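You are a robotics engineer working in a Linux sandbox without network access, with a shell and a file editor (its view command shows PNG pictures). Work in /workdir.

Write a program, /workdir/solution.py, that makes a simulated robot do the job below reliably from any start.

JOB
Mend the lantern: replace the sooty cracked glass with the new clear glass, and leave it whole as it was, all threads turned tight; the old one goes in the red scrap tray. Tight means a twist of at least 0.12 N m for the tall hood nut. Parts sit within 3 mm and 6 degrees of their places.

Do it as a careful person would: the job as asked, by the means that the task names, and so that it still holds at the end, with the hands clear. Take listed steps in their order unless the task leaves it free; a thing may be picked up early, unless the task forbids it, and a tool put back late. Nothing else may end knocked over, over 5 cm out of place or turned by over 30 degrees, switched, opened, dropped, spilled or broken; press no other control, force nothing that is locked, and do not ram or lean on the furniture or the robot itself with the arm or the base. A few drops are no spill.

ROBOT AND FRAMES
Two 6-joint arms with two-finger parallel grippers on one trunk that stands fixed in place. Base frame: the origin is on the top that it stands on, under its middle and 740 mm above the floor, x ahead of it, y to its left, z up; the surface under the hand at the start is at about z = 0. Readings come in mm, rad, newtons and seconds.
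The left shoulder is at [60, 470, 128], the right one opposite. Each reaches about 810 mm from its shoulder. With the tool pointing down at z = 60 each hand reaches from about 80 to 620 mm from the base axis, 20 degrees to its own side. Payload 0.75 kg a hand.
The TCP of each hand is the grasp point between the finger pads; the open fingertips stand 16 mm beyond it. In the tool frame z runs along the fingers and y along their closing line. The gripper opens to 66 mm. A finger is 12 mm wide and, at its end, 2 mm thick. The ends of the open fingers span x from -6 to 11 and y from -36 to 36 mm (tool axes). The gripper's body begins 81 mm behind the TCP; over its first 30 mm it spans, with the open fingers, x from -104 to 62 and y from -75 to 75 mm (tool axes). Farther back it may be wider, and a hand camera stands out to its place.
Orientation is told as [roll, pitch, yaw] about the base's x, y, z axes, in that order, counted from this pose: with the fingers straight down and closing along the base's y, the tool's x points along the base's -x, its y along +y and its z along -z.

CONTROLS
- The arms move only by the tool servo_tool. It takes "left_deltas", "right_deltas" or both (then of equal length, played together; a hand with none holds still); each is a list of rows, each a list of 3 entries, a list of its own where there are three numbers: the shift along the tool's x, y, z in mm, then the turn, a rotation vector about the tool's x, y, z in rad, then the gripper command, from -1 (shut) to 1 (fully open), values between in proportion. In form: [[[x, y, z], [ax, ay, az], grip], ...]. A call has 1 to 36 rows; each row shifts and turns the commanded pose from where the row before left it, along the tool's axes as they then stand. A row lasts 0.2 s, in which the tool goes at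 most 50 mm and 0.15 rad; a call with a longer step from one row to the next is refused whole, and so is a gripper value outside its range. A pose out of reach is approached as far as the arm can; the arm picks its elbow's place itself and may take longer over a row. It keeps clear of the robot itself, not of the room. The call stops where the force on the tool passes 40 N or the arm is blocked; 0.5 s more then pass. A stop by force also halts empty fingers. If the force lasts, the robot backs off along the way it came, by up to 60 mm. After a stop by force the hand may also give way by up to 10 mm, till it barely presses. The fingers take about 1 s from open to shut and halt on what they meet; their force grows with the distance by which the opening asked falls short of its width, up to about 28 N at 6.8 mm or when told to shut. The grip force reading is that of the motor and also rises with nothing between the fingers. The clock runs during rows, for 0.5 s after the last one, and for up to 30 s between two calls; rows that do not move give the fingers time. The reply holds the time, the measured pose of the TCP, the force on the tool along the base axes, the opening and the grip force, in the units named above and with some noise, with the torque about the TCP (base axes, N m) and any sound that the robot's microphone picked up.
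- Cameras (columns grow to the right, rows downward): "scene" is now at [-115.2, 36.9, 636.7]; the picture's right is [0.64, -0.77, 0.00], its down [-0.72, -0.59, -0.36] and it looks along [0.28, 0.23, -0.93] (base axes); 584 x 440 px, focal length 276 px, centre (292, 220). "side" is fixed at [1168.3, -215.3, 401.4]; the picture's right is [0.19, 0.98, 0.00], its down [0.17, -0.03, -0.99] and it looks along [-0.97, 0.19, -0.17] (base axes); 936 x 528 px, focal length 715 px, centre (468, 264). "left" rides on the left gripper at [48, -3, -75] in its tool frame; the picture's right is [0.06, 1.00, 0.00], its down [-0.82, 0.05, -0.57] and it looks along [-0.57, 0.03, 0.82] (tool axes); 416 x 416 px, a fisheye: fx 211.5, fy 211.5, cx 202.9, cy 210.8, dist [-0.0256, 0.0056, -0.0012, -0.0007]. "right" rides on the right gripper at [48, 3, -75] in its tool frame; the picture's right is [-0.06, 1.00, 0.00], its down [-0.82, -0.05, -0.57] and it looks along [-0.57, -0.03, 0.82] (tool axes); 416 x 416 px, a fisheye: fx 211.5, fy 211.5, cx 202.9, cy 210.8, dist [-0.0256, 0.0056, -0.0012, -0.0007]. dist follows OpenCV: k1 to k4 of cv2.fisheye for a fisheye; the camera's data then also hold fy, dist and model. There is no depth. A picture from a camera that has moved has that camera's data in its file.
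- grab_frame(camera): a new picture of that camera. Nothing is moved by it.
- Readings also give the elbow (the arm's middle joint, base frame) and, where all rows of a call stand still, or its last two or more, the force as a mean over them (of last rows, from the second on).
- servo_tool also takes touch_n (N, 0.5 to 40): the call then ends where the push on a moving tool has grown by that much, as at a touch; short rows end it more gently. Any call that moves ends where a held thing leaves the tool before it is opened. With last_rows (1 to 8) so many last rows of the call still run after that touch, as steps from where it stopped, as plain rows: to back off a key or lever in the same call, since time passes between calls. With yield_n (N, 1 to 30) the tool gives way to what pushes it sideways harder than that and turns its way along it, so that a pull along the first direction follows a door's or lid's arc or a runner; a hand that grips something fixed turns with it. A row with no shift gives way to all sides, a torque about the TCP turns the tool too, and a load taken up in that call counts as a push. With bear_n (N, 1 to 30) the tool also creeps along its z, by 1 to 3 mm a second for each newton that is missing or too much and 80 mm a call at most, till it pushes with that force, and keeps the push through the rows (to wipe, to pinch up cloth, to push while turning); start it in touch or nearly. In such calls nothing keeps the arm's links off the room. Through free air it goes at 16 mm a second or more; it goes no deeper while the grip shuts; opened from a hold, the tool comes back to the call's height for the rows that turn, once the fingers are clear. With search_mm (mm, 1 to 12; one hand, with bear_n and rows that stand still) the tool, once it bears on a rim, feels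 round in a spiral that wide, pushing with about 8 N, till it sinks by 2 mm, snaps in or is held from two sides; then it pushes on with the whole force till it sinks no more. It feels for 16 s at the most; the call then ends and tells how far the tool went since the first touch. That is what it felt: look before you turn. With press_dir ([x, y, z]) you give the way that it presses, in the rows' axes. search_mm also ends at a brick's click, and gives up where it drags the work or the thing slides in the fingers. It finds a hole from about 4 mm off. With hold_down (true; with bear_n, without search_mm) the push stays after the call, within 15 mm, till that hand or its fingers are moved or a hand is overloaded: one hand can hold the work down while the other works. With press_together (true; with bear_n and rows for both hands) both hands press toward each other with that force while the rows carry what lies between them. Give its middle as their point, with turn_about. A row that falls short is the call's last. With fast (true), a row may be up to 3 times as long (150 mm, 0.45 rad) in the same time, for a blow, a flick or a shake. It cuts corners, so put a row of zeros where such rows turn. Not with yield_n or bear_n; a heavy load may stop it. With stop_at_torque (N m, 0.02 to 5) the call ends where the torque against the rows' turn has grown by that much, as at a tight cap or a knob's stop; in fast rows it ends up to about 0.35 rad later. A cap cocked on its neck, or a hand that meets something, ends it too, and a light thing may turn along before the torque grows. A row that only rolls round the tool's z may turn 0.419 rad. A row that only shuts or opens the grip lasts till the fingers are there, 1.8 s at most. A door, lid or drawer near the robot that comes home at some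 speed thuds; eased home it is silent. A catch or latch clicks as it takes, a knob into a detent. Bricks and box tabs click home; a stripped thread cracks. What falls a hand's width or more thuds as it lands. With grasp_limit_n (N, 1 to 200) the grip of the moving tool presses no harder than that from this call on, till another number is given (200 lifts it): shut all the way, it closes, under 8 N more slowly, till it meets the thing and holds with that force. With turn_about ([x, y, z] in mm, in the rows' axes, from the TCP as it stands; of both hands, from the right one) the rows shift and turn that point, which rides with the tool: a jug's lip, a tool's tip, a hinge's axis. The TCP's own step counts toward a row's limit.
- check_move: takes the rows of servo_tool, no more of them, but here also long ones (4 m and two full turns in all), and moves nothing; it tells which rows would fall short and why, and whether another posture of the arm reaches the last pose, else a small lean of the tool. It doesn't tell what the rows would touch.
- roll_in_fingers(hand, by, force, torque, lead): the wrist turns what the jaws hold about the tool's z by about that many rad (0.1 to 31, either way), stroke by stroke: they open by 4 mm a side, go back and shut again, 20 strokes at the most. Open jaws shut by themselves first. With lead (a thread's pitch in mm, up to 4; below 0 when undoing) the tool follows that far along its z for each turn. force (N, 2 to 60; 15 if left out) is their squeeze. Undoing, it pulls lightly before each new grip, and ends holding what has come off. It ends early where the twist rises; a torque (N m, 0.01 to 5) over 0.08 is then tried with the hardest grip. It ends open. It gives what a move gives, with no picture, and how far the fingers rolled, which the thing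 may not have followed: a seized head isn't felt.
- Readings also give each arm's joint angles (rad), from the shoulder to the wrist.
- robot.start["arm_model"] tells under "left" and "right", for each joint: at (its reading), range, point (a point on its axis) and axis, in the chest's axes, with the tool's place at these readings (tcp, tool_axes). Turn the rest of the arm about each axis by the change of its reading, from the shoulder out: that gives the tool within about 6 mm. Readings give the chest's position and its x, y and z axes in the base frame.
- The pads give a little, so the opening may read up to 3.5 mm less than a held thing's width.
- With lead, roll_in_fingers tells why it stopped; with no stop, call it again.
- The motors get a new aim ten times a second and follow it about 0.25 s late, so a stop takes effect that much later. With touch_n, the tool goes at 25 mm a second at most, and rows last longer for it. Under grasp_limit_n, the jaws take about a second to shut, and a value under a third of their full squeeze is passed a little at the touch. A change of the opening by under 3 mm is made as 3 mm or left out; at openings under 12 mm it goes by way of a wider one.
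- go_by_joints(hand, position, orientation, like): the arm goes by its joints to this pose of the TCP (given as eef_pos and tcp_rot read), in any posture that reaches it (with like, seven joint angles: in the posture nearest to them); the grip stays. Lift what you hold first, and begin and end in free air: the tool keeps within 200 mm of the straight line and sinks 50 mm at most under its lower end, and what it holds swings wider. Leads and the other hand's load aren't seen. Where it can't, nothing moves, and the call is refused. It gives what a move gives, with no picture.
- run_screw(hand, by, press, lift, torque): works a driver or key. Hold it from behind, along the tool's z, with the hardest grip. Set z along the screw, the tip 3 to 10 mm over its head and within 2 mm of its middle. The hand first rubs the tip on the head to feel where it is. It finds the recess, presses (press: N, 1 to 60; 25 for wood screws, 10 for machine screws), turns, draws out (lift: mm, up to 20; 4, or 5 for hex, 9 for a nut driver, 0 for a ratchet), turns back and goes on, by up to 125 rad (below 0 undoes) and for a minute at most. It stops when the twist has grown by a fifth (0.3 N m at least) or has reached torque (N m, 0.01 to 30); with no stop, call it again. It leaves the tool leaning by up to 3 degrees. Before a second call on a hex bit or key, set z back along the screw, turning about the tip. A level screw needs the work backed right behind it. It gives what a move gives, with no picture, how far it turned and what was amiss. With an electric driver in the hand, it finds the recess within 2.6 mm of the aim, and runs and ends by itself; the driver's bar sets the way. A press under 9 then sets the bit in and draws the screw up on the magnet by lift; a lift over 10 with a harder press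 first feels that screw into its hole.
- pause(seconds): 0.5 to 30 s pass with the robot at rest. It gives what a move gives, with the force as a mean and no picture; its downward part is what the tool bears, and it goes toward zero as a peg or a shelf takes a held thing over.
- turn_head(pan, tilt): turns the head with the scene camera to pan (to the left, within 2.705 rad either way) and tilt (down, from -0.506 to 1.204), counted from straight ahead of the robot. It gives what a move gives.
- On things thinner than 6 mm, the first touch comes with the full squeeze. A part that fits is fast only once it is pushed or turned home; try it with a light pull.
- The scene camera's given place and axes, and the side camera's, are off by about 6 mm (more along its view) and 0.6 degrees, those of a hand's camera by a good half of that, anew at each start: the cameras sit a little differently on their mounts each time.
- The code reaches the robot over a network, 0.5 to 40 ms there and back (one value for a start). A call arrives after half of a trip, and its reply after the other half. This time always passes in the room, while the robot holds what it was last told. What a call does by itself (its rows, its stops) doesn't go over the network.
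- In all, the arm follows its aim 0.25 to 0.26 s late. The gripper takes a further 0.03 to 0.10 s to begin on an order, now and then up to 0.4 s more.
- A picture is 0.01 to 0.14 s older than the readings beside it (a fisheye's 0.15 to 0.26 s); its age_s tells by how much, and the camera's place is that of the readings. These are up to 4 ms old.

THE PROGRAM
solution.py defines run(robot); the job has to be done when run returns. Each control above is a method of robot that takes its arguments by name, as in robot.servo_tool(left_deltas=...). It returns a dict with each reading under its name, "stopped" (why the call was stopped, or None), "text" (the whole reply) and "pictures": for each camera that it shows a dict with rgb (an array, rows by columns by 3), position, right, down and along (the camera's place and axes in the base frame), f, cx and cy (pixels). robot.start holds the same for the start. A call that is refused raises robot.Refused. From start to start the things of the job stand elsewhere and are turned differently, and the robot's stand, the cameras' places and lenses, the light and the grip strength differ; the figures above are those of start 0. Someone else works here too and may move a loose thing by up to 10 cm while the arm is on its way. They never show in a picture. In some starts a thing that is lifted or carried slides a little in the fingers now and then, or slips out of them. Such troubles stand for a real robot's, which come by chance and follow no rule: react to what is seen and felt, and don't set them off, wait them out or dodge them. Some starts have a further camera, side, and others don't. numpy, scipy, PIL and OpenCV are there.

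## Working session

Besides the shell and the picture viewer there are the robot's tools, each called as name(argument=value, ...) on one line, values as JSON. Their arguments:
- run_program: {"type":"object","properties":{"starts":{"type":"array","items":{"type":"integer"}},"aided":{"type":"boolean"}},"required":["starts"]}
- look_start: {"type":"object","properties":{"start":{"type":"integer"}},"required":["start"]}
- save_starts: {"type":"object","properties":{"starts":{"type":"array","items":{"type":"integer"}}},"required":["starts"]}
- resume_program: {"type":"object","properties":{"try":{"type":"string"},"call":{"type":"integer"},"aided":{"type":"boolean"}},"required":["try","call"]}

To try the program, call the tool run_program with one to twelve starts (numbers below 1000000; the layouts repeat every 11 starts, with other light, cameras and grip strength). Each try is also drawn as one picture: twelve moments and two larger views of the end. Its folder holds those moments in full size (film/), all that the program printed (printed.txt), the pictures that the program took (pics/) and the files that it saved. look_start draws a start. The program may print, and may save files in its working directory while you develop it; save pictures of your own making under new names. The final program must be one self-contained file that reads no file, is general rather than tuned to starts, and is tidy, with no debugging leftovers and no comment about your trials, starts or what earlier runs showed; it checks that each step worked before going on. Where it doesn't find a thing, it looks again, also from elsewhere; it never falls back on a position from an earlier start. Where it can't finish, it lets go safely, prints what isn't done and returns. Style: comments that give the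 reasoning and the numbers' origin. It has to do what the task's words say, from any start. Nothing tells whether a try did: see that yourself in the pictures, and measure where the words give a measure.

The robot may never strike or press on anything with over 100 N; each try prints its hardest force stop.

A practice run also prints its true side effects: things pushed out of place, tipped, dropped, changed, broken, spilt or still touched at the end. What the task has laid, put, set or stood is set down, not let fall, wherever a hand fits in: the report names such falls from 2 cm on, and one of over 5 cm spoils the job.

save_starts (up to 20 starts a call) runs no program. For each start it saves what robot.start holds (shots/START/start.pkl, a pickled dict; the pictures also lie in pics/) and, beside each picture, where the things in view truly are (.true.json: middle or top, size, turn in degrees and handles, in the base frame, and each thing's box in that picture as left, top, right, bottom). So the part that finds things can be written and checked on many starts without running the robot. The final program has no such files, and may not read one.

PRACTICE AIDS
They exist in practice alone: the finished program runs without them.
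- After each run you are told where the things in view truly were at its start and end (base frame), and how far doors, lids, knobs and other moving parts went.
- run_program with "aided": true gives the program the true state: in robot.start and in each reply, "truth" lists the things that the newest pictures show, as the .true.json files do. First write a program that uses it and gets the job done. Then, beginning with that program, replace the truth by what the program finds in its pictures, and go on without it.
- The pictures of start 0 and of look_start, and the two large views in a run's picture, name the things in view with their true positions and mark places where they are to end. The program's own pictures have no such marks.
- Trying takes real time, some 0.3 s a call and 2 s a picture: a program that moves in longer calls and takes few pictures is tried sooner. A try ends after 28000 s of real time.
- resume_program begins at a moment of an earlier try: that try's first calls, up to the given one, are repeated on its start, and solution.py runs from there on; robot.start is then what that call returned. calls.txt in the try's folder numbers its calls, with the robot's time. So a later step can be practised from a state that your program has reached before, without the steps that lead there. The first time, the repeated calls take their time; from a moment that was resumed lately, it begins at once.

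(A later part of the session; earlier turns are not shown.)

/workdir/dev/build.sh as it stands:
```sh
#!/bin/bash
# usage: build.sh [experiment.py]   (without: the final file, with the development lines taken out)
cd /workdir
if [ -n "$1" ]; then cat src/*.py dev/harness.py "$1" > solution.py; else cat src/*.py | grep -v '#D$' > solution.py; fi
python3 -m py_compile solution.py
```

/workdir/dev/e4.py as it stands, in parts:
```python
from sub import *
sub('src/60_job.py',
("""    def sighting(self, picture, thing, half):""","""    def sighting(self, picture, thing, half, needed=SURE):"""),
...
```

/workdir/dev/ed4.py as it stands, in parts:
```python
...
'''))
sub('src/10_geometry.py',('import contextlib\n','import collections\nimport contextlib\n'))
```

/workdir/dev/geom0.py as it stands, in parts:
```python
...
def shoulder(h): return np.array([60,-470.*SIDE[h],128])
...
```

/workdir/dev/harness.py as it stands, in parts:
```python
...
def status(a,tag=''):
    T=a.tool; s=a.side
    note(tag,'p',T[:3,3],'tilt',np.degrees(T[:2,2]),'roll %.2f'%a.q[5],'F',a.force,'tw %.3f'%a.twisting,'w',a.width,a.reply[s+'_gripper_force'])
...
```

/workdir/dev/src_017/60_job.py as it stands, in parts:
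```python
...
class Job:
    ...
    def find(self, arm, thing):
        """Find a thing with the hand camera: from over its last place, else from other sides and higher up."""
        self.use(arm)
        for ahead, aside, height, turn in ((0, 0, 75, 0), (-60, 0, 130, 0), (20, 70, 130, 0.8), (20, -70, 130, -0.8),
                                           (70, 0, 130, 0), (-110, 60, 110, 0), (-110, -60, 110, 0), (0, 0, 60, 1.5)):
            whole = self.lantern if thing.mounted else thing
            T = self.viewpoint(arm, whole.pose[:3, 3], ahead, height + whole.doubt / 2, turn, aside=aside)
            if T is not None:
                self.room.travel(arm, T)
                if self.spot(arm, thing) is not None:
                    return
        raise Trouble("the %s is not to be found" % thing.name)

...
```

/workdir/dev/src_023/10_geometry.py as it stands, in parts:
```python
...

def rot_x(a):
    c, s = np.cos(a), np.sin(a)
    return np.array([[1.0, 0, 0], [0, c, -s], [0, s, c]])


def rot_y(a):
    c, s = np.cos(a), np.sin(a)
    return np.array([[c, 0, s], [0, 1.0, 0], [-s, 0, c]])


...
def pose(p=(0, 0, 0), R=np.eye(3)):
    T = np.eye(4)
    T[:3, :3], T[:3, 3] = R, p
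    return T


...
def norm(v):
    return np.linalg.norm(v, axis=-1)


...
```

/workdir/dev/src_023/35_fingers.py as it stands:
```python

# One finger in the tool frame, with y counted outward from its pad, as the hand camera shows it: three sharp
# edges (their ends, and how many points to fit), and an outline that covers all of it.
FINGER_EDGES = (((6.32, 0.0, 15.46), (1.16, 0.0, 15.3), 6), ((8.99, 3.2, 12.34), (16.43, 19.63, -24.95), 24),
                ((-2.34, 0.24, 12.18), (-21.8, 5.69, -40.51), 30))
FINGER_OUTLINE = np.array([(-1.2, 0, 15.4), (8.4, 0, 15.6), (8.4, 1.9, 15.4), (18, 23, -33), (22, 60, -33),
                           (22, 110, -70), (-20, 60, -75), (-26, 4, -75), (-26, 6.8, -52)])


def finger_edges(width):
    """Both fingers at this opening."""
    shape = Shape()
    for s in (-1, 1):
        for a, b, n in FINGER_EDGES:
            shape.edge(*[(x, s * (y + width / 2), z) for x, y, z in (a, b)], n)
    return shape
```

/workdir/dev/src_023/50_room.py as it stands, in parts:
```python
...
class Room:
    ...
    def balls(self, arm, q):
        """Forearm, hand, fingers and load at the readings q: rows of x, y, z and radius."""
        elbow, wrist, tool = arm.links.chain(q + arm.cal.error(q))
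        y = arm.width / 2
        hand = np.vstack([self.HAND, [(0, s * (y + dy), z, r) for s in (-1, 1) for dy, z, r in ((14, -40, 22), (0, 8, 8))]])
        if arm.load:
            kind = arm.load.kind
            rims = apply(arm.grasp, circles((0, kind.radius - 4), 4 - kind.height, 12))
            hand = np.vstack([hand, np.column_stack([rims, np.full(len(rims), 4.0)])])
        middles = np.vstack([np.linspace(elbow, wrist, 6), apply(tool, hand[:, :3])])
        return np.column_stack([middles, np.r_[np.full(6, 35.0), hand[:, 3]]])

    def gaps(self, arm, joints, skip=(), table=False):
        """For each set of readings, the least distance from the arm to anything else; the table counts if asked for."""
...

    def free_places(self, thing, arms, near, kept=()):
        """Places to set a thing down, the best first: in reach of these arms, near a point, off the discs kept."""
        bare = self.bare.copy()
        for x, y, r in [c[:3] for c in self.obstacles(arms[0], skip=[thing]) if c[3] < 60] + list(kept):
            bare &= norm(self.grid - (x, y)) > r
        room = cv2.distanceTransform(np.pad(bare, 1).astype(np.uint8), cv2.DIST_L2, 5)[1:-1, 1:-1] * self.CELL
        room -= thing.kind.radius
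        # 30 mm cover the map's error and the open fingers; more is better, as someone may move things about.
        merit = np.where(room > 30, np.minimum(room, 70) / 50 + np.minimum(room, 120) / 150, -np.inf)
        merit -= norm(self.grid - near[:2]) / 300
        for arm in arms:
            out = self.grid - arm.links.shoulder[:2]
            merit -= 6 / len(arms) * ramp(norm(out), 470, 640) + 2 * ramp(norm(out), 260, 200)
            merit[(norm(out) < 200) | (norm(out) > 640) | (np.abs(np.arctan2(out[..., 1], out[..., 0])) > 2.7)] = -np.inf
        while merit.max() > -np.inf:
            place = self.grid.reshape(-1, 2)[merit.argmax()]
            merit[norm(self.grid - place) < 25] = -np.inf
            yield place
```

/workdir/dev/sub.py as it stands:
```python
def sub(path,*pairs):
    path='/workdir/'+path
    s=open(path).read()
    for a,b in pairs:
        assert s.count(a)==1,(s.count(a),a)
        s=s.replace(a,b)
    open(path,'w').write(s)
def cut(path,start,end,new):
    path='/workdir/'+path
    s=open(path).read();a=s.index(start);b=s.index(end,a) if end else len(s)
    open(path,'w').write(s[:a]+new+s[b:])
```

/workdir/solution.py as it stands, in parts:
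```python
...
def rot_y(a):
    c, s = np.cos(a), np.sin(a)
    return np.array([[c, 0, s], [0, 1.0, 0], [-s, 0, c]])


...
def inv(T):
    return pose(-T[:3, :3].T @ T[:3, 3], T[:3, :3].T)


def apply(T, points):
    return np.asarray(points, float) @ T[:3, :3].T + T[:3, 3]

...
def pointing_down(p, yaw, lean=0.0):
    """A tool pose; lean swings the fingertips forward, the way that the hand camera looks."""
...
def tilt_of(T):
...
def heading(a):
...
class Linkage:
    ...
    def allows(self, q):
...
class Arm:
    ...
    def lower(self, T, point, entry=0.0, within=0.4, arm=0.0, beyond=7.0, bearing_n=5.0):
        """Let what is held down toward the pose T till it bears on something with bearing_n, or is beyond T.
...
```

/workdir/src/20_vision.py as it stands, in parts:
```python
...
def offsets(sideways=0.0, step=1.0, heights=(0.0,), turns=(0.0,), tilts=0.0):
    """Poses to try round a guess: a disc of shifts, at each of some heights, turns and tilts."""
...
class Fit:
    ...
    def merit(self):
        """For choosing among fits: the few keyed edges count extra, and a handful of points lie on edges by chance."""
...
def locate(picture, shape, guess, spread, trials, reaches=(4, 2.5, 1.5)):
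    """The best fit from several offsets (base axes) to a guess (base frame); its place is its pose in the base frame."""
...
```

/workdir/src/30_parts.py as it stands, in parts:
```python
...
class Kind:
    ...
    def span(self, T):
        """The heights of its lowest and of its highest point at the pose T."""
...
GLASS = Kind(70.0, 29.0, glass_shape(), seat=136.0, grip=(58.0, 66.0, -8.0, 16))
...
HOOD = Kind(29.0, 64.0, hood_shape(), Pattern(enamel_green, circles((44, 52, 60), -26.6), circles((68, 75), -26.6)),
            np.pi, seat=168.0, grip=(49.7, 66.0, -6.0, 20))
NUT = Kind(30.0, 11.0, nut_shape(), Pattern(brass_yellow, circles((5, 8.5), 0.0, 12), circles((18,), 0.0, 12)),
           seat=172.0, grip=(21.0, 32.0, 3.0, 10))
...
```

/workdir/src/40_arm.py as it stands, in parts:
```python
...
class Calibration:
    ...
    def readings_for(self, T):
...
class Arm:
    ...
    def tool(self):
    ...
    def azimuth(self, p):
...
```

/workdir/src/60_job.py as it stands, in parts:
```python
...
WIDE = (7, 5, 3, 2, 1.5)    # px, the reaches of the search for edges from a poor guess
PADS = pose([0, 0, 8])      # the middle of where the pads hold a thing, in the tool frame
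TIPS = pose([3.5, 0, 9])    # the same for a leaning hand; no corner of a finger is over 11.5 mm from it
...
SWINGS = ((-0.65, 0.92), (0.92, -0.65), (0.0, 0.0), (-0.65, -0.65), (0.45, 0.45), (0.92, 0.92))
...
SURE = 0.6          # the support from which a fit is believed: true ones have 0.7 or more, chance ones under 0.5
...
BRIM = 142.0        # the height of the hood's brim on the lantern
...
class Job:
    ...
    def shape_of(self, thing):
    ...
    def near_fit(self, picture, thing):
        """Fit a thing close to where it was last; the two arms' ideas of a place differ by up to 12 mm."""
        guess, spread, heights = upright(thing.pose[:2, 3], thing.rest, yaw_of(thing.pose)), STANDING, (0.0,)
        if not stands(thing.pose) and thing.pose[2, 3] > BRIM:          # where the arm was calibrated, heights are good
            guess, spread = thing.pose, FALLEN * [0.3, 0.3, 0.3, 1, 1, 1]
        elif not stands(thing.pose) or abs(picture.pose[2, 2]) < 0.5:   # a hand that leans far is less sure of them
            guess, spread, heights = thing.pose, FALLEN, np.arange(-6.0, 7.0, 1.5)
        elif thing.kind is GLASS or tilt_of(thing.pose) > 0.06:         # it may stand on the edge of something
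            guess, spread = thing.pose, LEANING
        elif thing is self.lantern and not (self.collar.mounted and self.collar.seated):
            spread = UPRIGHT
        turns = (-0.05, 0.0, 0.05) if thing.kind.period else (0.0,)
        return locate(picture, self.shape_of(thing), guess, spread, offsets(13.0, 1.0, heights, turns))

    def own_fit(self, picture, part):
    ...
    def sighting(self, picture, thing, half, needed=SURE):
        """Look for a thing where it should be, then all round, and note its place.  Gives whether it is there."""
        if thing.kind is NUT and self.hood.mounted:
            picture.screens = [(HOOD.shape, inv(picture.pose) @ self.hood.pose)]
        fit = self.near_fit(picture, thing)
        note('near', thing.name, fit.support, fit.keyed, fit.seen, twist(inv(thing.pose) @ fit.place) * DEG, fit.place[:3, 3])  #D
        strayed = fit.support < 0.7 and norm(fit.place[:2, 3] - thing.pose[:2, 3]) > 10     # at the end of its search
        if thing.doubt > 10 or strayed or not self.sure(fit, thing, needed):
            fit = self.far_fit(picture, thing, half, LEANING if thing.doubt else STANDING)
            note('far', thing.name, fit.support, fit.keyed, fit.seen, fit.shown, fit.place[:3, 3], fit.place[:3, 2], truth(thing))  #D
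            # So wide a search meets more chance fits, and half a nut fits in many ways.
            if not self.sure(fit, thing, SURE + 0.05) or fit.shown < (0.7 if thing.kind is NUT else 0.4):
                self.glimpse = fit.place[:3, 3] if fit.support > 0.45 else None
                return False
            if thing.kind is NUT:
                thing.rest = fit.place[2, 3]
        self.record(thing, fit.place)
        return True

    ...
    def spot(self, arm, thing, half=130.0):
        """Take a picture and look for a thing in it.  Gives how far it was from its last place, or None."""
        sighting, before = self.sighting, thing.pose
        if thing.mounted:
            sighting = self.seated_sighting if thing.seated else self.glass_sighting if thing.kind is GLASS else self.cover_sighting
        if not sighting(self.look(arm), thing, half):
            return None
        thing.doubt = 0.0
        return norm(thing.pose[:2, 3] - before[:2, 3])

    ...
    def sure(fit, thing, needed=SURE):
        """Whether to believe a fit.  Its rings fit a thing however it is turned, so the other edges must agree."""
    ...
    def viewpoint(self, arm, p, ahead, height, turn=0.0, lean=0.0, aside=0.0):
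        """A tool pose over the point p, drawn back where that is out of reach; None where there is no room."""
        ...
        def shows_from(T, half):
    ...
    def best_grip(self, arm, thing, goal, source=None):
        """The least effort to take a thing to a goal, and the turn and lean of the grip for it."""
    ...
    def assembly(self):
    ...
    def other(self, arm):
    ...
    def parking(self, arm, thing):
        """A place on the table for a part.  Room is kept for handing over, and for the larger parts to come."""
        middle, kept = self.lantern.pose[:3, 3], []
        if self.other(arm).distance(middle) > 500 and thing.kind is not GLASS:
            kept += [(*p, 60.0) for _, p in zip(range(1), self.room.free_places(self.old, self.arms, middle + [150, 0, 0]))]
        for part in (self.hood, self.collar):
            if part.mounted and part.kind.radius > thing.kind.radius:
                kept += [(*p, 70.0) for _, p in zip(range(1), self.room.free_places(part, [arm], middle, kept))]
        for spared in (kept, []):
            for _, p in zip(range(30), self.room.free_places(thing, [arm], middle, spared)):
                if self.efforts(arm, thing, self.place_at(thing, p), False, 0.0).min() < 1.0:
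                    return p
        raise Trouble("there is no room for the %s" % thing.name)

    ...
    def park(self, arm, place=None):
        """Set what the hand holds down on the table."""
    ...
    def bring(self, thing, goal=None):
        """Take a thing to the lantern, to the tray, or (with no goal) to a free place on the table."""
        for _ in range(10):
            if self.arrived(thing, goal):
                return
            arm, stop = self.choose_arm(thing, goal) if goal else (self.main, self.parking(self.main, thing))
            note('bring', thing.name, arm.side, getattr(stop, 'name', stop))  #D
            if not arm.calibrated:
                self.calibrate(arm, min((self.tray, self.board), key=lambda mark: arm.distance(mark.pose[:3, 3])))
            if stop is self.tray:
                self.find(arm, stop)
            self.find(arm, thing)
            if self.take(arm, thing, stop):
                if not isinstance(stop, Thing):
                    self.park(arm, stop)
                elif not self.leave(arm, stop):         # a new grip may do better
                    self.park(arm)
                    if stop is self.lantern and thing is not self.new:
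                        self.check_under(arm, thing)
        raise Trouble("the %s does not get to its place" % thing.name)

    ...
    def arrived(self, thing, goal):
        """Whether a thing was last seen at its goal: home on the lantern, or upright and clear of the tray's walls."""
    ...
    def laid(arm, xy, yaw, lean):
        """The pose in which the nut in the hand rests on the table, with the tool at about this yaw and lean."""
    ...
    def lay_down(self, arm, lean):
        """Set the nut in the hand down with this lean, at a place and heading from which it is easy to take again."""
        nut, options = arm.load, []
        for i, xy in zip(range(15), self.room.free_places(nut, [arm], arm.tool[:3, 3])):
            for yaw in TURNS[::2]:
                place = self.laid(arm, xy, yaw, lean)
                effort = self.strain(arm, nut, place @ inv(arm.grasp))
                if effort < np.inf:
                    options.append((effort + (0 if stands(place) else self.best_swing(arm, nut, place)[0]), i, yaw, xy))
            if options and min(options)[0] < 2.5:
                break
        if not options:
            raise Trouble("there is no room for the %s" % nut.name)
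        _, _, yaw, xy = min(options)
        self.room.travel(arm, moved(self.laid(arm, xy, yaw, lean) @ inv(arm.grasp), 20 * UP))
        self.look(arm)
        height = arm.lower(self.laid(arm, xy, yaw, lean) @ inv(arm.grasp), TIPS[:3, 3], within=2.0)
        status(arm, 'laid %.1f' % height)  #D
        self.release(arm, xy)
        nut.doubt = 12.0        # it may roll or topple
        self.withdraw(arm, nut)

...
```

```bash
cd /workdir/dev; cp -r ../src src_026; cat > e5.py <<'EOF'
from sub import *
sub('src/60_job.py',
('''        return locate(picture, self.shape_of(thing), guess, spread, offsets(13.0, 1.0, heights, turns))
''','''        fit = locate(picture, self.shape_of(thing), guess, spread, offsets(13.0, 1.0, heights, turns))
        if thing is self.tray and fit.shown < 0.7:      # with its ends out of view, it fits anywhere along its sides
            unmoved = locate(picture, thing.shape, guess, spread, offsets(), WIDE)
            return unmoved if unmoved.support > max(fit.support - 0.2, SURE) else fit
        return fit
'''),
('''        strayed = fit.support < 0.7 and norm(fit.place[:2, 3] - thing.pose[:2, 3]) > 10     # at the end of its search
        if thing.doubt > 10 or strayed or not self.sure(fit, thing, needed):
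''','''        shift = norm(fit.place[:2, 3] - thing.pose[:2, 3])
        strayed = shift > 10 and fit.support < 0.7                          # at the end of its search
        borne_out = shift < 3 and fit.support > 0.45 and fit.seen > 100     # chance would not hit the very place
        if thing.doubt > 10 or strayed or not (borne_out or self.sure(fit, thing, needed)):
'''),
('''        for _ in range(10):
            if self.arrived(thing, goal):''','''        for _ in range(14):
            if self.arrived(thing, goal):'''),
)
EOF
python3 e5.py; cd ..; dev/build.sh; awk 'length>120{print FILENAME":"FNR": "length": "$0}' src/*.py | grep -v '#D$' | cut -c1-220
```

```text
src/20_vision.py:84: 122:         """The colours' change per pixel to the right and downward, and how much darker a pixel is than its neighbours."""
src/20_vision.py:307: 121:     """The best fit from several offsets (base axes) to a guess (base frame); its place is its pose in the base frame."""
src/30_parts.py:56: 124:         z = [apply(T, (x, 0, end))[2] + s * r * slant for x, r, *ends in self.shape.solids for end in ends for s in (-1, 1)]
src/40_arm.py:79: 121:         self.values = least_squares(misses, self.values, x_scale=self.SPREAD, loss="soft_l1", f_scale=2.0, max_nfev=20).x
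src/50_room.py:26: 125:             return [(x, y, np.hypot(self.kind.radius, self.kind.height / 2) + self.doubt, 0.0, self.kind.span(self.pose)[1])]
src/50_room.py:99: 124:         hand = np.vstack([self.HAND, [(0, s * (y + dy), z, r) for s in (-1, 1) for dy, z, r in ((14, -40, 22), (0, 8, 8))]])
src/50_room.py:126: 126:                 q = arm.cal.readings_for(pose([*(arm.links.shoulder[:2] + r * heading(arm.azimuth(T[:3, 3]))), z], T[:3, :3]))
src/50_room.py:184: 121:             merit[(norm(out) < 200) | (norm(out) > 640) | (np.abs(np.arctan2(out[..., 1], out[..., 0])) > 2.7)] = -np.inf
src/60_job.py:110: 123:                 swung = [arm.tool @ PADS @ pose(R=rot_y(a)) @ inv(PADS) @ arm.grasp for a in (0, -0.12, 0.12, -0.25, 0.25)]
src/60_job.py:183: 122:             fits = sorted((locate(picture, rings, T, spread, offsets(4.0), WIDE) for T in starts), key=lambda f: -f.merit)
src/60_job.py:189: 121:         """Search the table and the hood's brim for brass, and fit a nut to it: standing, on its head, or on its side."""
src/60_job.py:192: 123:         floors = [((*nut.pose[:2, 3], 0.0), half)] + [((*self.lantern.pose[:2, 3], BRIM), HOOD.radius)] * self.hood.mounted
src/60_job.py:244: 121:         """Tell whether a glass is in its seat ring, or has one side on it: it then leans by 7 degrees, its top 8 mm off.
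src/60_job.py:246: 121:         The clear glass is too faint for a fit to be believed by itself, so the two cases are weighed against each other.
src/60_job.py:270: 121:         # It may have drawn the lantern along.  The hood hides that, but cannot lie so low unless both studs are through.
src/60_job.py:292: 132:             sighting = self.seated_sighting if thing.seated else self.glass_sighting if thing.kind is GLASS else self.cover_sighting
src/60_job.py:329: 124:             if shows_from(self.viewpoint(arm, whole.pose[:3, 3], ahead, height + whole.doubt / 2, turn, aside=aside), half):
src/60_job.py:347: 124:         views = [(-30, 130, 0, 0), (-120, 90, 0, 0.3), (0, 75, 0, 0), (0, 75, 1.3, 0), (0, 75, -1.3, 0), (-60, 120, 0.6, 0),
src/60_job.py:437: 126:         options = [(self.best_grip(giver, thing, p)[0] + self.best_grip(self.other(giver), thing, goal, p)[0] + 0.1 * i, i, p)
src/60_job.py:445: 124:             kept += [(*p, 60.0) for _, p in zip(range(1), self.room.free_places(self.old, self.arms, middle + [150, 0, 0]))]
src/60_job.py:484: 124:         """The tool pose T drawn up along a thing till the fingertips are this far over it, and over the studs beside it."""
src/60_job.py:599: 122:         """Look at a goal past what the hand holds, from beside the tool pose over().  Gives whether it is still there."""
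src/60_job.py:689: 127:         free = self.room.gaps(arm, [arm.cal.readings_for(pointing_down(p, yaw)) for yaw in yaws], self.assembly() + [nut]) > 15
src/60_job.py:690: 128:         runs = [[yaw for yaw, _ in run] for clear, run in itertools.groupby(zip(yaws, free), key=lambda pair: pair[1]) if clear]
src/60_job.py:697: 126:         """Shut the fingers squarely on a nut on its stud, for a stroke down (way 1) or up (-1).  Gives the stroke's angle."""
src/60_job.py:824: 122:             if attempt % 4 == 3 or tilt_of(arm.grasp) > 0.12 or arm.width < NUT.width - 3:      # a new grip may do better
src/60_job.py:852: 122:         """Run a nut down and turn it tight.  A twist that it has borne is proof of that, since it would give way else."""
src/60_job.py:880: 124:         handle = apply(place, (0, 0, -15.0 if lying and abs(np.sin(turn)) > 0.5 else -6.0))     # end to end, or by its head
src/60_job.py:887: 131:         if not all(arm.links.allows(q) for q in joints) or not np.min(SWINGS) - 0.06 < -np.arcsin(T[2, 0]) < np.max(SWINGS) + 0.06:
src/60_job.py:933: 124:         """See to it that a loose nut stands on the table where the hand can take it; a quarter turn at a time rights it."""
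```

```bash
cd /workdir/dev; cat > e6.py <<'EOF'
from sub import *
sub('src/20_vision.py',
('''"""The colours' change per pixel to the right and downward, and how much darker a pixel is than its neighbours."""''',
 '''"""The colours' change per pixel to the right and downward, and how much darker a pixel is than those by it."""'''),
('''"""The best fit from several offsets (base axes) to a guess (base frame); its place is its pose in the base frame."""''',
 '''"""The best fit from several offsets (base axes) to a guess (base frame); fit.place is in the base frame too."""'''),
)
sub('src/30_parts.py',
('''        z = [apply(T, (x, 0, end))[2] + s * r * slant for x, r, *ends in self.shape.solids for end in ends for s in (-1, 1)]
''','''        z = [apply(T, (x, 0, end))[2] + s * r * slant
             for x, r, *ends in self.shape.solids for end in ends for s in (-1, 1)]
'''),
)
sub('src/40_arm.py',
('''        self.values = least_squares(misses, self.values, x_scale=self.SPREAD, loss="soft_l1", f_scale=2.0, max_nfev=20).x
''','''        best = least_squares(misses, self.values, x_scale=self.SPREAD, loss="soft_l1", f_scale=2.0, max_nfev=20)
        self.values = best.x
'''))
sub('src/50_room.py',
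('''            return [(x, y, np.hypot(self.kind.radius, self.kind.height / 2) + self.doubt, 0.0, self.kind.span(self.pose)[1])]
''','''            radius = np.hypot(self.kind.radius, self.kind.height / 2)
            return [(x, y, radius + self.doubt, 0.0, self.kind.span(self.pose)[1])]
'''),
('''        y = arm.width / 2
        hand = np.vstack([self.HAND, [(0, s * (y + dy), z, r) for s in (-1, 1) for dy, z, r in ((14, -40, 22), (0, 8, 8))]])
''','''        fingers = [(0, s * (arm.width / 2 + y), z, r) for s in (-1, 1) for y, z, r in ((14, -40, 22), (0, 8, 8))]
        hand = np.vstack([self.HAND, fingers])
'''),
('''                q = arm.cal.readings_for(pose([*(arm.links.shoulder[:2] + r * heading(arm.azimuth(T[:3, 3]))), z], T[:3, :3]))
''','''                xy = arm.links.shoulder[:2] + r * heading(arm.azimuth(T[:3, 3]))
                q = arm.cal.readings_for(pose([*xy, z], T[:3, :3]))
'''),
('''            merit[(norm(out) < 200) | (norm(out) > 640) | (np.abs(np.arctan2(out[..., 1], out[..., 0])) > 2.7)] = -np.inf
''','''            behind = np.abs(np.arctan2(out[..., 1], out[..., 0])) > 2.7
            merit[(norm(out) < 200) | (norm(out) > 640) | behind] = -np.inf
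'''),
)
sub('src/60_job.py',
('''                swung = [arm.tool @ PADS @ pose(R=rot_y(a)) @ inv(PADS) @ arm.grasp for a in (0, -0.12, 0.12, -0.25, 0.25)]
''','''                swung = [arm.tool @ PADS @ pose(R=rot_y(angle)) @ inv(PADS) @ arm.grasp
                         for angle in (0, -0.12, 0.12, -0.25, 0.25)]
'''),
('''            fits = sorted((locate(picture, rings, T, spread, offsets(4.0), WIDE) for T in starts), key=lambda f: -f.merit)
''','''            fits = [locate(picture, rings, T, spread, offsets(4.0), WIDE) for T in starts]
            fits.sort(key=lambda fit: -fit.merit)
'''),
('''"""Search the table and the hood's brim for brass, and fit a nut to it: standing, on its head, or on its side."""''',
 '''"""Search the table and the hood's brim for brass, and fit a nut to it: standing, on its head, or lying."""'''),
('''        floors = [((*nut.pose[:2, 3], 0.0), half)] + [((*self.lantern.pose[:2, 3], BRIM), HOOD.radius)] * self.hood.mounted
''','''        floors = [((*nut.pose[:2, 3], 0.0), half)]
        if self.hood.mounted:
            floors.append(((*self.lantern.pose[:2, 3], BRIM), HOOD.radius))
'''),
('''        """Tell whether a glass is in its seat ring, or has one side on it: it then leans by 7 degrees, its top 8 mm off.

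        The clear glass is too faint for a fit to be believed by itself, so the two cases are weighed against each other.
''','''        """Tell whether a glass is in its seat ring, or has one side on it and leans by 7 degrees, its top 8 mm off.

        The clear glass is too faint for a fit to be believed by itself, so the two cases are compared.
'''),
('''        # It may have drawn the lantern along.  The hood hides that, but cannot lie so low unless both studs are through.
''','''        # It may have drawn the lantern along.  The hood hides that, but lies so low only with both studs through it.
'''),
('''        if thing.mounted:
            sighting = self.seated_sighting if thing.seated else self.glass_sighting if thing.kind is GLASS else self.cover_sighting
''','''        if thing.mounted and thing.seated:
            sighting = self.seated_sighting
        elif thing.mounted:
            sighting = self.glass_sighting if thing.kind is GLASS else self.cover_sighting
'''),
('''            if shows_from(self.viewpoint(arm, whole.pose[:3, 3], ahead, height + whole.doubt / 2, turn, aside=aside), half):
''','''            T = self.viewpoint(arm, whole.pose[:3, 3], ahead, height + whole.doubt / 2, turn, aside=aside)
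            if shows_from(T, half):
'''),
('''        views = [(-30, 130, 0, 0), (-120, 90, 0, 0.3), (0, 75, 0, 0), (0, 75, 1.3, 0), (0, 75, -1.3, 0), (-60, 120, 0.6, 0),
                 (-70, 90, -0.6, 0.2), (40, 100, 0, -0.15)]
''','''        views = [(-30, 130, 0, 0), (-120, 90, 0, 0.3), (0, 75, 0, 0), (0, 75, 1.3, 0), (0, 75, -1.3, 0),
                 (-60, 120, 0.6, 0), (-70, 90, -0.6, 0.2), (40, 100, 0, -0.15)]
'''),
('''        options = [(self.best_grip(giver, thing, p)[0] + self.best_grip(self.other(giver), thing, goal, p)[0] + 0.1 * i, i, p)
                   for i, p in zip(range(14), self.room.free_places(thing, self.arms, self.lantern.pose[:3, 3]))]
''','''        taker, places = self.other(giver), self.room.free_places(thing, self.arms, self.lantern.pose[:3, 3], 14)
        options = [(self.best_grip(giver, thing, p)[0] + self.best_grip(taker, thing, goal, p)[0] + 0.1 * i, i, p)
                   for i, p in enumerate(places)]
'''),
('''            kept += [(*p, 60.0) for _, p in zip(range(1), self.room.free_places(self.old, self.arms, middle + [150, 0, 0]))]
''','''            kept += [(*p, 60.0) for p in self.room.free_places(self.old, self.arms, middle + [150, 0, 0], 1)]
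'''),
('''                kept += [(*p, 70.0) for _, p in zip(range(1), self.room.free_places(part, [arm], middle, kept))]
''','''                kept += [(*p, 70.0) for p in self.room.free_places(part, [arm], middle, 1, kept)]
'''),
('''            for _, p in zip(range(30), self.room.free_places(thing, [arm], middle, spared)):
''','''            for p in self.room.free_places(thing, [arm], middle, 30, spared):
'''),
('''        for i, xy in zip(range(15), self.room.free_places(nut, [arm], arm.tool[:3, 3])):
''','''        for i, xy in enumerate(self.room.free_places(nut, [arm], arm.tool[:3, 3], 15)):
'''),
('''"""The tool pose T drawn up along a thing till the fingertips are this far over it, and over the studs beside it."""''',
 '''"""The tool pose T drawn up along a thing till the fingertips are this far over it, and over the studs."""'''),
('''"""Look at a goal past what the hand holds, from beside the tool pose over().  Gives whether it is still there."""''',
 '''"""Look at a goal past what the hand holds, from beside the tool pose over().  Gives whether it is unmoved."""'''),
('''        free = self.room.gaps(arm, [arm.cal.readings_for(pointing_down(p, yaw)) for yaw in yaws], self.assembly() + [nut]) > 15
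        runs = [[yaw for yaw, _ in run] for clear, run in itertools.groupby(zip(yaws, free), key=lambda pair: pair[1]) if clear]
        longest = max(runs, key=len, default=[])
''','''        joints = [arm.cal.readings_for(pointing_down(p, yaw)) for yaw in yaws]
        free = self.room.gaps(arm, joints, self.assembly() + [nut]) > 15
        runs = [list(run) for clear, run in itertools.groupby(range(len(yaws)), key=lambda i: free[i]) if clear]
        longest = yaws[max(runs, key=len, default=[])]
'''),
('''"""Shut the fingers squarely on a nut on its stud, for a stroke down (way 1) or up (-1).  Gives the stroke's angle."""''',
 '''"""Shut the fingers squarely on a nut on its stud, for a stroke down (way 1) or up (-1).  Gives its angle."""'''),
('''            if attempt % 4 == 3 or tilt_of(arm.grasp) > 0.12 or arm.width < NUT.width - 3:      # a new grip may do better
                self.park(arm)
''','''            if attempt % 4 == 3 or tilt_of(arm.grasp) > 0.12 or arm.width < NUT.width - 3:
                self.park(arm)          # a new grip may do better
'''),
('''"""Run a nut down and turn it tight.  A twist that it has borne is proof of that, since it would give way else."""''',
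 '''"""Run a nut down and turn it tight.  A twist that it has borne proves that, since it would else give way."""'''),
('''        handle = apply(place, (0, 0, -15.0 if lying and abs(np.sin(turn)) > 0.5 else -6.0))     # end to end, or by its head
''','''        end_to_end = lying and abs(np.sin(turn)) > 0.5
        handle = apply(place, (0, 0, -15.0 if end_to_end else -6.0))        # its middle, or that of its head
'''),
('''        if not all(arm.links.allows(q) for q in joints) or not np.min(SWINGS) - 0.06 < -np.arcsin(T[2, 0]) < np.max(SWINGS) + 0.06:
''','''        lean = -np.arcsin(T[2, 0])
        if not all(arm.links.allows(q) for q in joints) or not np.min(SWINGS) - 0.06 < lean < np.max(SWINGS) + 0.06:
'''),
('''"""See to it that a loose nut stands on the table where the hand can take it; a quarter turn at a time rights it."""''',
 '''"""See that a loose nut stands on the table where the hand can take it; a quarter turn at a time rights it."""'''),
)
sub('src/50_room.py',
('''    def free_places(self, thing, arms, near, kept=()):''','''    def free_places(self, thing, arms, near, count, kept=()):'''),
('''        while merit.max() > -np.inf:
            place = self.grid.reshape(-1, 2)[merit.argmax()]
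            merit[norm(self.grid - place) < 25] = -np.inf
            yield place
''','''        places = []
        while len(places) < count and merit.max() > -np.inf:
            places.append(self.grid.reshape(-1, 2)[merit.argmax()])
            merit[norm(self.grid - places[-1]) < 25] = -np.inf
        return places
'''))
EOF
python3 e6.py; cd ..; dev/build.sh; awk 'length>120{print FILENAME":"FNR": "length": "$0}' solution.py | cut -c1-220; grep -n "free_places" solution.py; python3 - <<'EOF'
import ast,re,collections
s=open('/workdir/solution.py').read();t=ast.parse(s)
names=[]
for n in ast.walk(t):
    if isinstance(n,(ast.FunctionDef,ast.ClassDef)): names.append(n.name)
    if isinstance(n,ast.Name) and isinstance(n.ctx,ast.Store): names.append(n.id)
    if isinstance(n,ast.Attribute) and isinstance(n.ctx,ast.Store): names.append(n.attr)
    if isinstance(n,ast.arg): names.append(n.arg)
    if isinstance(n,ast.alias): names.append((n.asname or n.name))
loads=collections.Counter()
for n in ast.walk(t):
    if isinstance(n,ast.Name) and isinstance(n.ctx,ast.Load): loads[n.id]+=1
    if isinstance(n,ast.Attribute) and isinstance(n.ctx,ast.Load): loads[n.attr]+=1
print([n for n in sorted(set(names)) if not loads[n]])
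# locals unused per function
for f in ast.walk(t):
    if isinstance(f,ast.FunctionDef):
        st={n.id for n in ast.walk(f) if isinstance(n,ast.Name) and isinstance(n.ctx,ast.Store)}|{a.arg for a in f.args.args}
        ld={n.id for n in ast.walk(f) if isinstance(n,ast.Name) and isinstance(n.ctx,ast.Load)}
        u=st-ld-{'_','self'}
        if u: print(f.name,u)
import numpy as np
print(np.arange(5.)[[]])
EOF
grep -n -B2 -A2 '^$' solution.py | grep -c . ; grep -Pzo '\n\n\n\n+[^\n]*\n' solution.py | tr '\0' '|'
```

```text
1157:    def free_places(self, thing, arms, near, count, kept=()):
1610:        taker, places = self.other(giver), self.room.free_places(thing, self.arms, self.lantern.pose[:3, 3], 14)
1619:            kept += [(*p, 60.0) for p in self.room.free_places(self.old, self.arms, middle + [150, 0, 0], 1)]
1622:                kept += [(*p, 70.0) for p in self.room.free_places(part, [arm], middle, 1, kept)]
1624:            for p in self.room.free_places(thing, [arm], middle, 30, spared):
2073:        for i, xy in enumerate(self.room.free_places(nut, [arm], arm.tool[:3, 3], 15)):
['_', '__init__', 'rot_x']
enamel_green {'blue', 'light'}
brass_yellow {'light'}
lay_down {'height'}
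[]
1297




# One finger in the tool frame, with y counted outward from its pad, as the hand camera shows it: three sharp
|
```

```bash
cd /workdir/dev; cat > e7.py <<'EOF'
from sub import *
cut('src/10_geometry.py','def rot_x(a):','def rot_y(a):','')
sub('src/60_job.py',
('''        height = arm.lower(self.laid(arm, xy, yaw, lean) @ inv(arm.grasp), TIPS[:3, 3], within=2.0)
        status(arm, 'laid %.1f' % height)  #D
''','''        arm.lower(self.laid(arm, xy, yaw, lean) @ inv(arm.grasp), TIPS[:3, 3], within=2.0)
        status(arm, 'laid')  #D
'''))
s=open('../src/30_parts.py').read().rstrip('\n')+'\n\n\n'
open('../src/30_parts.py','w').write(s)
s=open('../src/35_fingers.py').read().lstrip('\n')
open('../src/35_fingers.py','w').write(s)
EOF
python3 e7.py; cd ..; grep -n rot_x src/*.py dev/harness.py dev/lib.py; dev/build.sh; grep -Pzo '\n\n\n\n+[^\n]*\n' solution.py | tr '\0' '|'; grep -n -B3 '^# -----' solution.py | cut -c1-60 | head -60; dev/build.sh dev/all.py
```

```text
17-from scipy.optimize import least_squares
18-from scipy.spatial.transform import Rotation
19-
20:# -------------------------------------------------------
21-# Geometry.  Lengths are in mm, angles in rad; a pose is 
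22:# -------------------------------------------------------
--
171-        return bool(np.all(q > self.LOW) and np.all(q < 
172-
173-
174:# ------------------------------------------------------
175-# Pictures, and the fitting of known shapes to their edg
176:# ------------------------------------------------------
--
519-                    best = score.max(), upright(places.r
520-        return best
521-
522:# ------------------------------------------------------
523-# The things of the job.  Each has its origin in the mid
524-# on pictures of the calibrated hand camera, the colours
525:# ------------------------------------------------------
--
665-    return shape
666-
667-
668:# ------------------------------------------------------
669-# The arms.
670:# ------------------------------------------------------
--
977-            self.cal.saw_fingers(fit)
978-
979-
980:# ------------------------------------------------------
981-# The room: where things are, the ways between them, and
982:# ------------------------------------------------------
--
1169-            merit[norm(self.grid - places[-1]) < 25] = 
1170-        return places
1171-
1172:# -----------------------------------------------------
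1173-# The job.
1174:# -----------------------------------------------------
```

```bash
cd /workdir; for f in 20_vision 50_room; do echo >> src/$f.py; done; dev/build.sh; grep -n -B3 '^# -----' solution.py | cut -c1-40 | sed -n 14,22p; dev/build.sh dev/all.py; tail -3 solution.py
```

```text
--
520-        return best
521-
522-
523:# ----------------------------------
524-# The things of the job.  Each has i
525-# on pictures of the calibrated hand
526:# ----------------------------------
--
    return j
def run(robot):
    drive(robot)
```

run_program(starts=[67,68,69,70,71,72,73,74,75,76,77])

```text
start 67: the program ran to its end; ended at 1538 s after 1187 calls; force stops 0; side effects: none; picture: runs/027_start67/film.png
truly, at the start (base frame, mm): lantern tank middle [166.0, 2.0, 75.0], turned 146.0 degrees; new clear glass middle [67.0, 299.0, 43.0], turned -156.0 degrees; green hood middle [165.0, 1.0, 154.0], turned 146.0 degrees; tall hood nut middle [208.0, -28.0, 157.0], turned 146.0 degrees; tall hood nut middle [122.0, 30.0, 157.0], turned 146.0 degrees; sooty cracked glass middle [165.0, 1.0, 101.0], turned 146.0 degrees; scrap top [29.0, -267.0, 4.0], turned 56.0 degrees; red scrap tray middle [29.0, -267.0, 13.0], turned 56.0 degrees; spare glass board middle [120.0, 285.0, 4.0], turned 107.0 degrees
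truly, at the end (base frame, mm): lantern tank middle [167.0, 12.0, 75.0], turned 149.0 degrees; new clear glass middle [167.0, 9.0, 101.0], turned -99.0 degrees; green hood middle [166.0, 11.0, 154.0], turned 149.0 degrees; tall hood nut middle [40.0, 163.0, 15.0], turned -22.0 degrees; tall hood nut middle [449.0, 222.0, 15.0], turned 36.0 degrees; sooty cracked glass middle [29.0, -270.0, 39.0], turned 101.0 degrees; scrap top [29.0, -267.0, 4.0], turned 56.0 degrees; spare glass board middle [120.0, 285.0, 4.0], turned 107.0 degrees
failed put on the first nut Trouble('the thread of the first nut does not take')

start 68: the program ran to its end; ended at 679 s after 429 calls; force stops 0; side effects: none; picture: runs/027_start68/film.png
truly, at the start (base frame, mm): lantern tank middle [26.0, 162.0, 75.0], turned 124.0 degrees; new clear glass middle [-261.0, 214.0, 40.0], turned 48.0 degrees; green hood middle [25.0, 162.0, 154.0], turned 124.0 degrees; tall hood nut middle [54.0, 119.0, 157.0], turned 124.0 degrees; tall hood nut middle [-4.0, 205.0, 157.0], turned 124.0 degrees; sooty cracked glass middle [25.0, 162.0, 101.0], turned 124.0 degrees; scrap top [236.0, -201.0, 4.0], turned 117.0 degrees; red scrap tray middle [236.0, -201.0, 13.0], turned 117.0 degrees
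truly, at the end (base frame, mm): lantern tank middle [27.0, 164.0, 75.0], turned 125.0 degrees; new clear glass middle [-261.0, 214.0, 40.0], turned 48.0 degrees; chimney collar middle [363.0, 111.0, 10.0], turned 135.0 degrees; green hood middle [202.0, 249.0, 15.0], turned 120.0 degrees; tall hood nut middle [182.0, 111.0, 15.0], turned 40.0 degrees; tall hood nut middle [243.0, 129.0, 15.0], turned 51.0 degrees; sooty cracked glass middle [217.0, 3.0, 29.0], turned 86.0 degrees; scrap top [236.0, -201.0, 4.0], turned 117.0 degrees; red scrap tray middle [236.0, -201.0, 13.0], turned 117.0 degrees
failed put the old glass in the tray Trouble('no way is found to get the old glass to the tray')

start 69: the program ran to its end; ended at 1227 s after 1003 calls; force stops 0; side effects: none; picture: runs/027_start69/film.png
truly, at the start (base frame, mm): lantern tank middle [68.0, 150.0, 75.0], turned 117.0 degrees; new clear glass middle [-241.0, 177.0, 43.0], turned 59.0 degrees; green hood middle [66.0, 149.0, 154.0], turned 117.0 degrees; tall hood nut middle [90.0, 103.0, 157.0], turned 117.0 degrees; tall hood nut middle [42.0, 195.0, 157.0], turned 117.0 degrees; sooty cracked glass middle [66.0, 149.0, 101.0], turned 117.0 degrees; scrap top [239.0, -240.0, 4.0], turned 116.0 degrees; red scrap tray middle [239.0, -240.0, 13.0], turned 116.0 degrees
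truly, at the end (base frame, mm): lantern tank middle [93.0, 144.0, 75.0], turned 98.0 degrees; new clear glass middle [92.0, 144.0, 101.0], turned 112.0 degrees; green hood middle [92.0, 143.0, 153.0], turned 97.0 degrees; tall hood nut middle [99.0, 92.0, 157.0], turned 93.0 degrees; tall hood nut middle [85.0, 195.0, 157.0], turned 135.0 degrees; sooty cracked glass middle [239.0, -240.0, 39.0], turned 82.0 degrees; scrap top [239.0, -240.0, 4.0], turned 116.0 degrees; red scrap tray middle [239.0, -240.0, 13.0], turned 116.0 degrees

start 70: the program ran to its end; ended at 1261 s after 978 calls; force stops 0; side effects: none; picture: runs/027_start70/film.png
truly, at the start (base frame, mm): lantern tank middle [176.0, -112.0, 75.0], turned 148.0 degrees; new clear glass middle [-102.0, 187.0, 43.0], turned 166.0 degrees; green hood middle [175.0, -113.0, 154.0], turned 148.0 degrees; tall hood nut middle [219.0, -140.0, 157.0], turned 148.0 degrees; tall hood nut middle [131.0, -86.0, 157.0], turned 148.0 degrees; sooty cracked glass middle [175.0, -113.0, 101.0], turned 148.0 degrees; scrap top [294.0, -244.0, 4.0], turned 130.0 degrees; red scrap tray middle [294.0, -244.0, 13.0], turned 130.0 degrees
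truly, at the end (base frame, mm): lantern tank middle [173.0, -115.0, 75.0], turned 144.0 degrees; new clear glass middle [173.0, -116.0, 101.0], turned -80.0 degrees; chimney collar middle [172.0, -116.0, 145.0], turned 144.0 degrees; green hood middle [172.0, -116.0, 153.0], turned 144.0 degrees; tall hood nut middle [214.0, -147.0, 157.0], turned -148.0 degrees; tall hood nut middle [130.0, -86.0, 157.0], turned 83.0 degrees; sooty cracked glass middle [294.0, -245.0, 39.0], turned 71.0 degrees; scrap top [294.0, -244.0, 4.0], turned 130.0 degrees; red scrap tray middle [294.0, -244.0, 13.0], turned 130.0 degrees

start 71: the program ran to its end; ended at 1161 s after 922 calls; force stops 0; side effects: none; picture: runs/027_start71/film.png
truly, at the start (base frame, mm): lantern tank middle [206.0, -32.0, 75.0], turned 33.0 degrees; new clear glass middle [89.0, 200.0, 43.0], turned 124.0 degrees; green hood middle [205.0, -30.0, 154.0], turned 33.0 degrees; tall hood nut middle [162.0, -59.0, 157.0], turned 33.0 degrees; tall hood nut middle [249.0, -2.0, 157.0], turned 33.0 degrees; sooty cracked glass middle [205.0, -30.0, 101.0], turned 33.0 degrees; scrap top [66.0, -264.0, 4.0], turned 63.0 degrees; red scrap tray middle [66.0, -264.0, 13.0], turned 63.0 degrees
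truly, at the end (base frame, mm): lantern tank middle [202.0, -40.0, 75.0], turned 33.0 degrees; new clear glass middle [202.0, -40.0, 101.0], turned 64.0 degrees; chimney collar middle [201.0, -39.0, 145.0], turned 33.0 degrees; green hood middle [201.0, -39.0, 153.0], turned 33.0 degrees; tall hood nut middle [158.0, -68.0, 157.0], turned -9.0 degrees; tall hood nut middle [245.0, -11.0, 157.0], turned -31.0 degrees; sooty cracked glass middle [69.0, -263.0, 39.0], turned 78.0 degrees; scrap top [66.0, -264.0, 4.0], turned 63.0 degrees; red scrap tray middle [66.0, -264.0, 13.0], turned 63.0 degrees

start 72: the program ran to its end; ended at 1298 s after 1032 calls; force stops 0; side effects: none; picture: runs/027_start72/film.png
truly, at the start (base frame, mm): lantern tank middle [55.0, -135.0, 75.0], turned -87.0 degrees; new clear glass middle [58.0, -331.0, 43.0], turned 44.0 degrees; green hood middle [56.0, -135.0, 154.0], turned -87.0 degrees; tall hood nut middle [53.0, -83.0, 157.0], turned -87.0 degrees; tall hood nut middle [59.0, -187.0, 157.0], turned -87.0 degrees; sooty cracked glass middle [56.0, -135.0, 101.0], turned -87.0 degrees; scrap top [90.0, 280.0, 4.0], turned -65.0 degrees; red scrap tray middle [90.0, 280.0, 13.0], turned -65.0 degrees; spare glass board middle [57.0, -289.0, 4.0], turned -95.0 degrees
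truly, at the end (base frame, mm): lantern tank middle [52.0, -128.0, 75.0], turned -85.0 degrees; new clear glass middle [54.0, -126.0, 101.0], turned 50.0 degrees; green hood middle [53.0, -127.0, 153.0], turned -85.0 degrees; tall hood nut middle [49.0, -76.0, 157.0], turned 53.0 degrees; tall hood nut middle [59.0, -179.0, 157.0], turned -103.0 degrees; sooty cracked glass middle [94.0, 278.0, 39.0], turned -81.0 degrees; scrap top [90.0, 280.0, 4.0], turned -65.0 degrees; red scrap tray middle [90.0, 280.0, 13.0], turned -65.0 degrees; spare glass board middle [57.0, -289.0, 4.0], turned -95.0 degrees

start 73: the program ran to its end; ended at 1177 s after 942 calls; force stops 0; side effects: none; picture: runs/027_start73/film.png
truly, at the start (base frame, mm): lantern tank middle [4.0, 176.0, 75.0], turned 118.0 degrees; new clear glass middle [-217.0, 329.0, 41.0], turned 81.0 degrees; green hood middle [2.0, 175.0, 154.0], turned 118.0 degrees; tall hood nut middle [26.0, 129.0, 157.0], turned 118.0 degrees; tall hood nut middle [-22.0, 221.0, 157.0], turned 118.0 degrees; sooty cracked glass middle [2.0, 175.0, 101.0], turned 118.0 degrees; scrap top [128.0, -66.0, 4.0], turned 146.0 degrees
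truly, at the end (base frame, mm): lantern tank middle [13.0, 175.0, 75.0], turned 117.0 degrees; new clear glass middle [11.0, 174.0, 101.0], turned -174.0 degrees; green hood middle [12.0, 174.0, 153.0], turned 117.0 degrees; tall hood nut middle [35.0, 129.0, 157.0], turned 146.0 degrees; tall hood nut middle [-13.0, 221.0, 157.0], turned -173.0 degrees; sooty cracked glass middle [128.0, -67.0, 39.0], turned 101.0 degrees; scrap top [128.0, -66.0, 4.0], turned 146.0 degrees

start 74: the program ran to its end; ended at 1192 s after 984 calls; force stops 0; side effects: none; picture: runs/027_start74/film.png
truly, at the start (base frame, mm): lantern tank middle [101.0, 112.0, 75.0], turned 106.0 degrees; new clear glass middle [-298.0, 242.0, 43.0], turned 38.0 degrees; green hood middle [100.0, 111.0, 154.0], turned 106.0 degrees; tall hood nut middle [114.0, 61.0, 157.0], turned 106.0 degrees; tall hood nut middle [85.0, 161.0, 157.0], turned 106.0 degrees; sooty cracked glass middle [100.0, 111.0, 101.0], turned 106.0 degrees; scrap top [164.0, -173.0, 4.0], turned 148.0 degrees
truly, at the end (base frame, mm): lantern tank middle [106.0, 108.0, 75.0], turned 103.0 degrees; new clear glass middle [104.0, 107.0, 101.0], turned 114.0 degrees; green hood middle [105.0, 108.0, 153.0], turned 103.0 degrees; tall hood nut middle [116.0, 57.0, 157.0], turned 65.0 degrees; tall hood nut middle [92.0, 158.0, 157.0], turned 68.0 degrees; sooty cracked glass middle [165.0, -174.0, 39.0], turned 73.0 degrees; scrap top [164.0, -173.0, 4.0], turned 148.0 degrees

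start 75: the program ran to its end; ended at 1148 s after 954 calls; force stops 0; side effects: none; picture: runs/027_start75/film.png
truly, at the start (base frame, mm): lantern tank middle [167.0, 51.0, 75.0], turned 129.0 degrees; new clear glass middle [-167.0, 258.0, 43.0], turned 169.0 degrees; green hood middle [166.0, 50.0, 154.0], turned 129.0 degrees; tall hood nut middle [199.0, 10.0, 157.0], turned 129.0 degrees; tall hood nut middle [134.0, 91.0, 157.0], turned 129.0 degrees; sooty cracked glass middle [166.0, 50.0, 101.0], turned 129.0 degrees; scrap top [150.0, -157.0, 4.0], turned 132.0 degrees; red scrap tray middle [150.0, -157.0, 13.0], turned 132.0 degrees
truly, at the end (base frame, mm): lantern tank middle [172.0, 52.0, 75.0], turned 124.0 degrees; new clear glass middle [171.0, 51.0, 101.0], turned -109.0 degrees; green hood middle [172.0, 51.0, 153.0], turned 124.0 degrees; tall hood nut middle [200.0, 8.0, 157.0], turned 169.0 degrees; tall hood nut middle [142.0, 94.0, 157.0], turned 144.0 degrees; sooty cracked glass middle [153.0, -162.0, 39.0], turned 103.0 degrees; scrap top [150.0, -157.0, 4.0], turned 132.0 degrees

start 76: the program ran to its end; ended at 1326 s after 991 calls; force stops 0; side effects: none; picture: runs/027_start76/film.png
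truly, at the start (base frame, mm): lantern tank middle [157.0, -32.0, 75.0], turned 147.0 degrees; new clear glass middle [-98.0, 200.0, 39.0], turned 152.0 degrees; green hood middle [156.0, -33.0, 154.0], turned 147.0 degrees; tall hood nut middle [200.0, -62.0, 157.0], turned 147.0 degrees; tall hood nut middle [112.0, -5.0, 157.0], turned 147.0 degrees; sooty cracked glass middle [156.0, -33.0, 101.0], turned 147.0 degrees; scrap top [224.0, -230.0, 4.0], turned 145.0 degrees; red scrap tray middle [224.0, -230.0, 13.0], turned 145.0 degrees
truly, at the end (base frame, mm): lantern tank middle [145.0, -31.0, 75.0], turned 141.0 degrees; new clear glass middle [144.0, -33.0, 101.0], turned -143.0 degrees; green hood middle [144.0, -33.0, 153.0], turned 140.0 degrees; tall hood nut middle [184.0, -65.0, 157.0], turned 174.0 degrees; tall hood nut middle [104.0, 0.0, 157.0], turned 154.0 degrees; sooty cracked glass middle [223.0, -229.0, 39.0], turned 56.0 degrees; scrap top [224.0, -229.0, 4.0], turned 145.0 degrees; red scrap tray middle [224.0, -229.0, 13.0], turned 145.0 degrees

start 77: the program ran to its end; ended at 1129 s after 921 calls; force stops 0; side effects: none; picture: runs/027_start77/film.png
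truly, at the start (base frame, mm): lantern tank middle [-1.0, 193.0, 75.0], turned -151.0 degrees; new clear glass middle [-242.0, 236.0, 43.0], turned 133.0 degrees; green hood middle [-1.0, 192.0, 154.0], turned -151.0 degrees; tall hood nut middle [45.0, 217.0, 157.0], turned -151.0 degrees; tall hood nut middle [-46.0, 167.0, 157.0], turned -151.0 degrees; sooty cracked glass middle [-1.0, 192.0, 101.0], turned -151.0 degrees; scrap top [121.0, -120.0, 4.0], turned 143.0 degrees
truly, at the end (base frame, mm): lantern tank middle [-2.0, 194.0, 75.0], turned -150.0 degrees; new clear glass middle [-1.0, 191.0, 101.0], turned 124.0 degrees; green hood middle [-2.0, 192.0, 153.0], turned -150.0 degrees; tall hood nut middle [44.0, 219.0, 157.0], turned -124.0 degrees; tall hood nut middle [-46.0, 167.0, 157.0], turned -87.0 degrees; sooty cracked glass middle [125.0, -120.0, 39.0], turned -81.0 degrees; scrap top [121.0, -120.0, 4.0], turned 143.0 degrees
```

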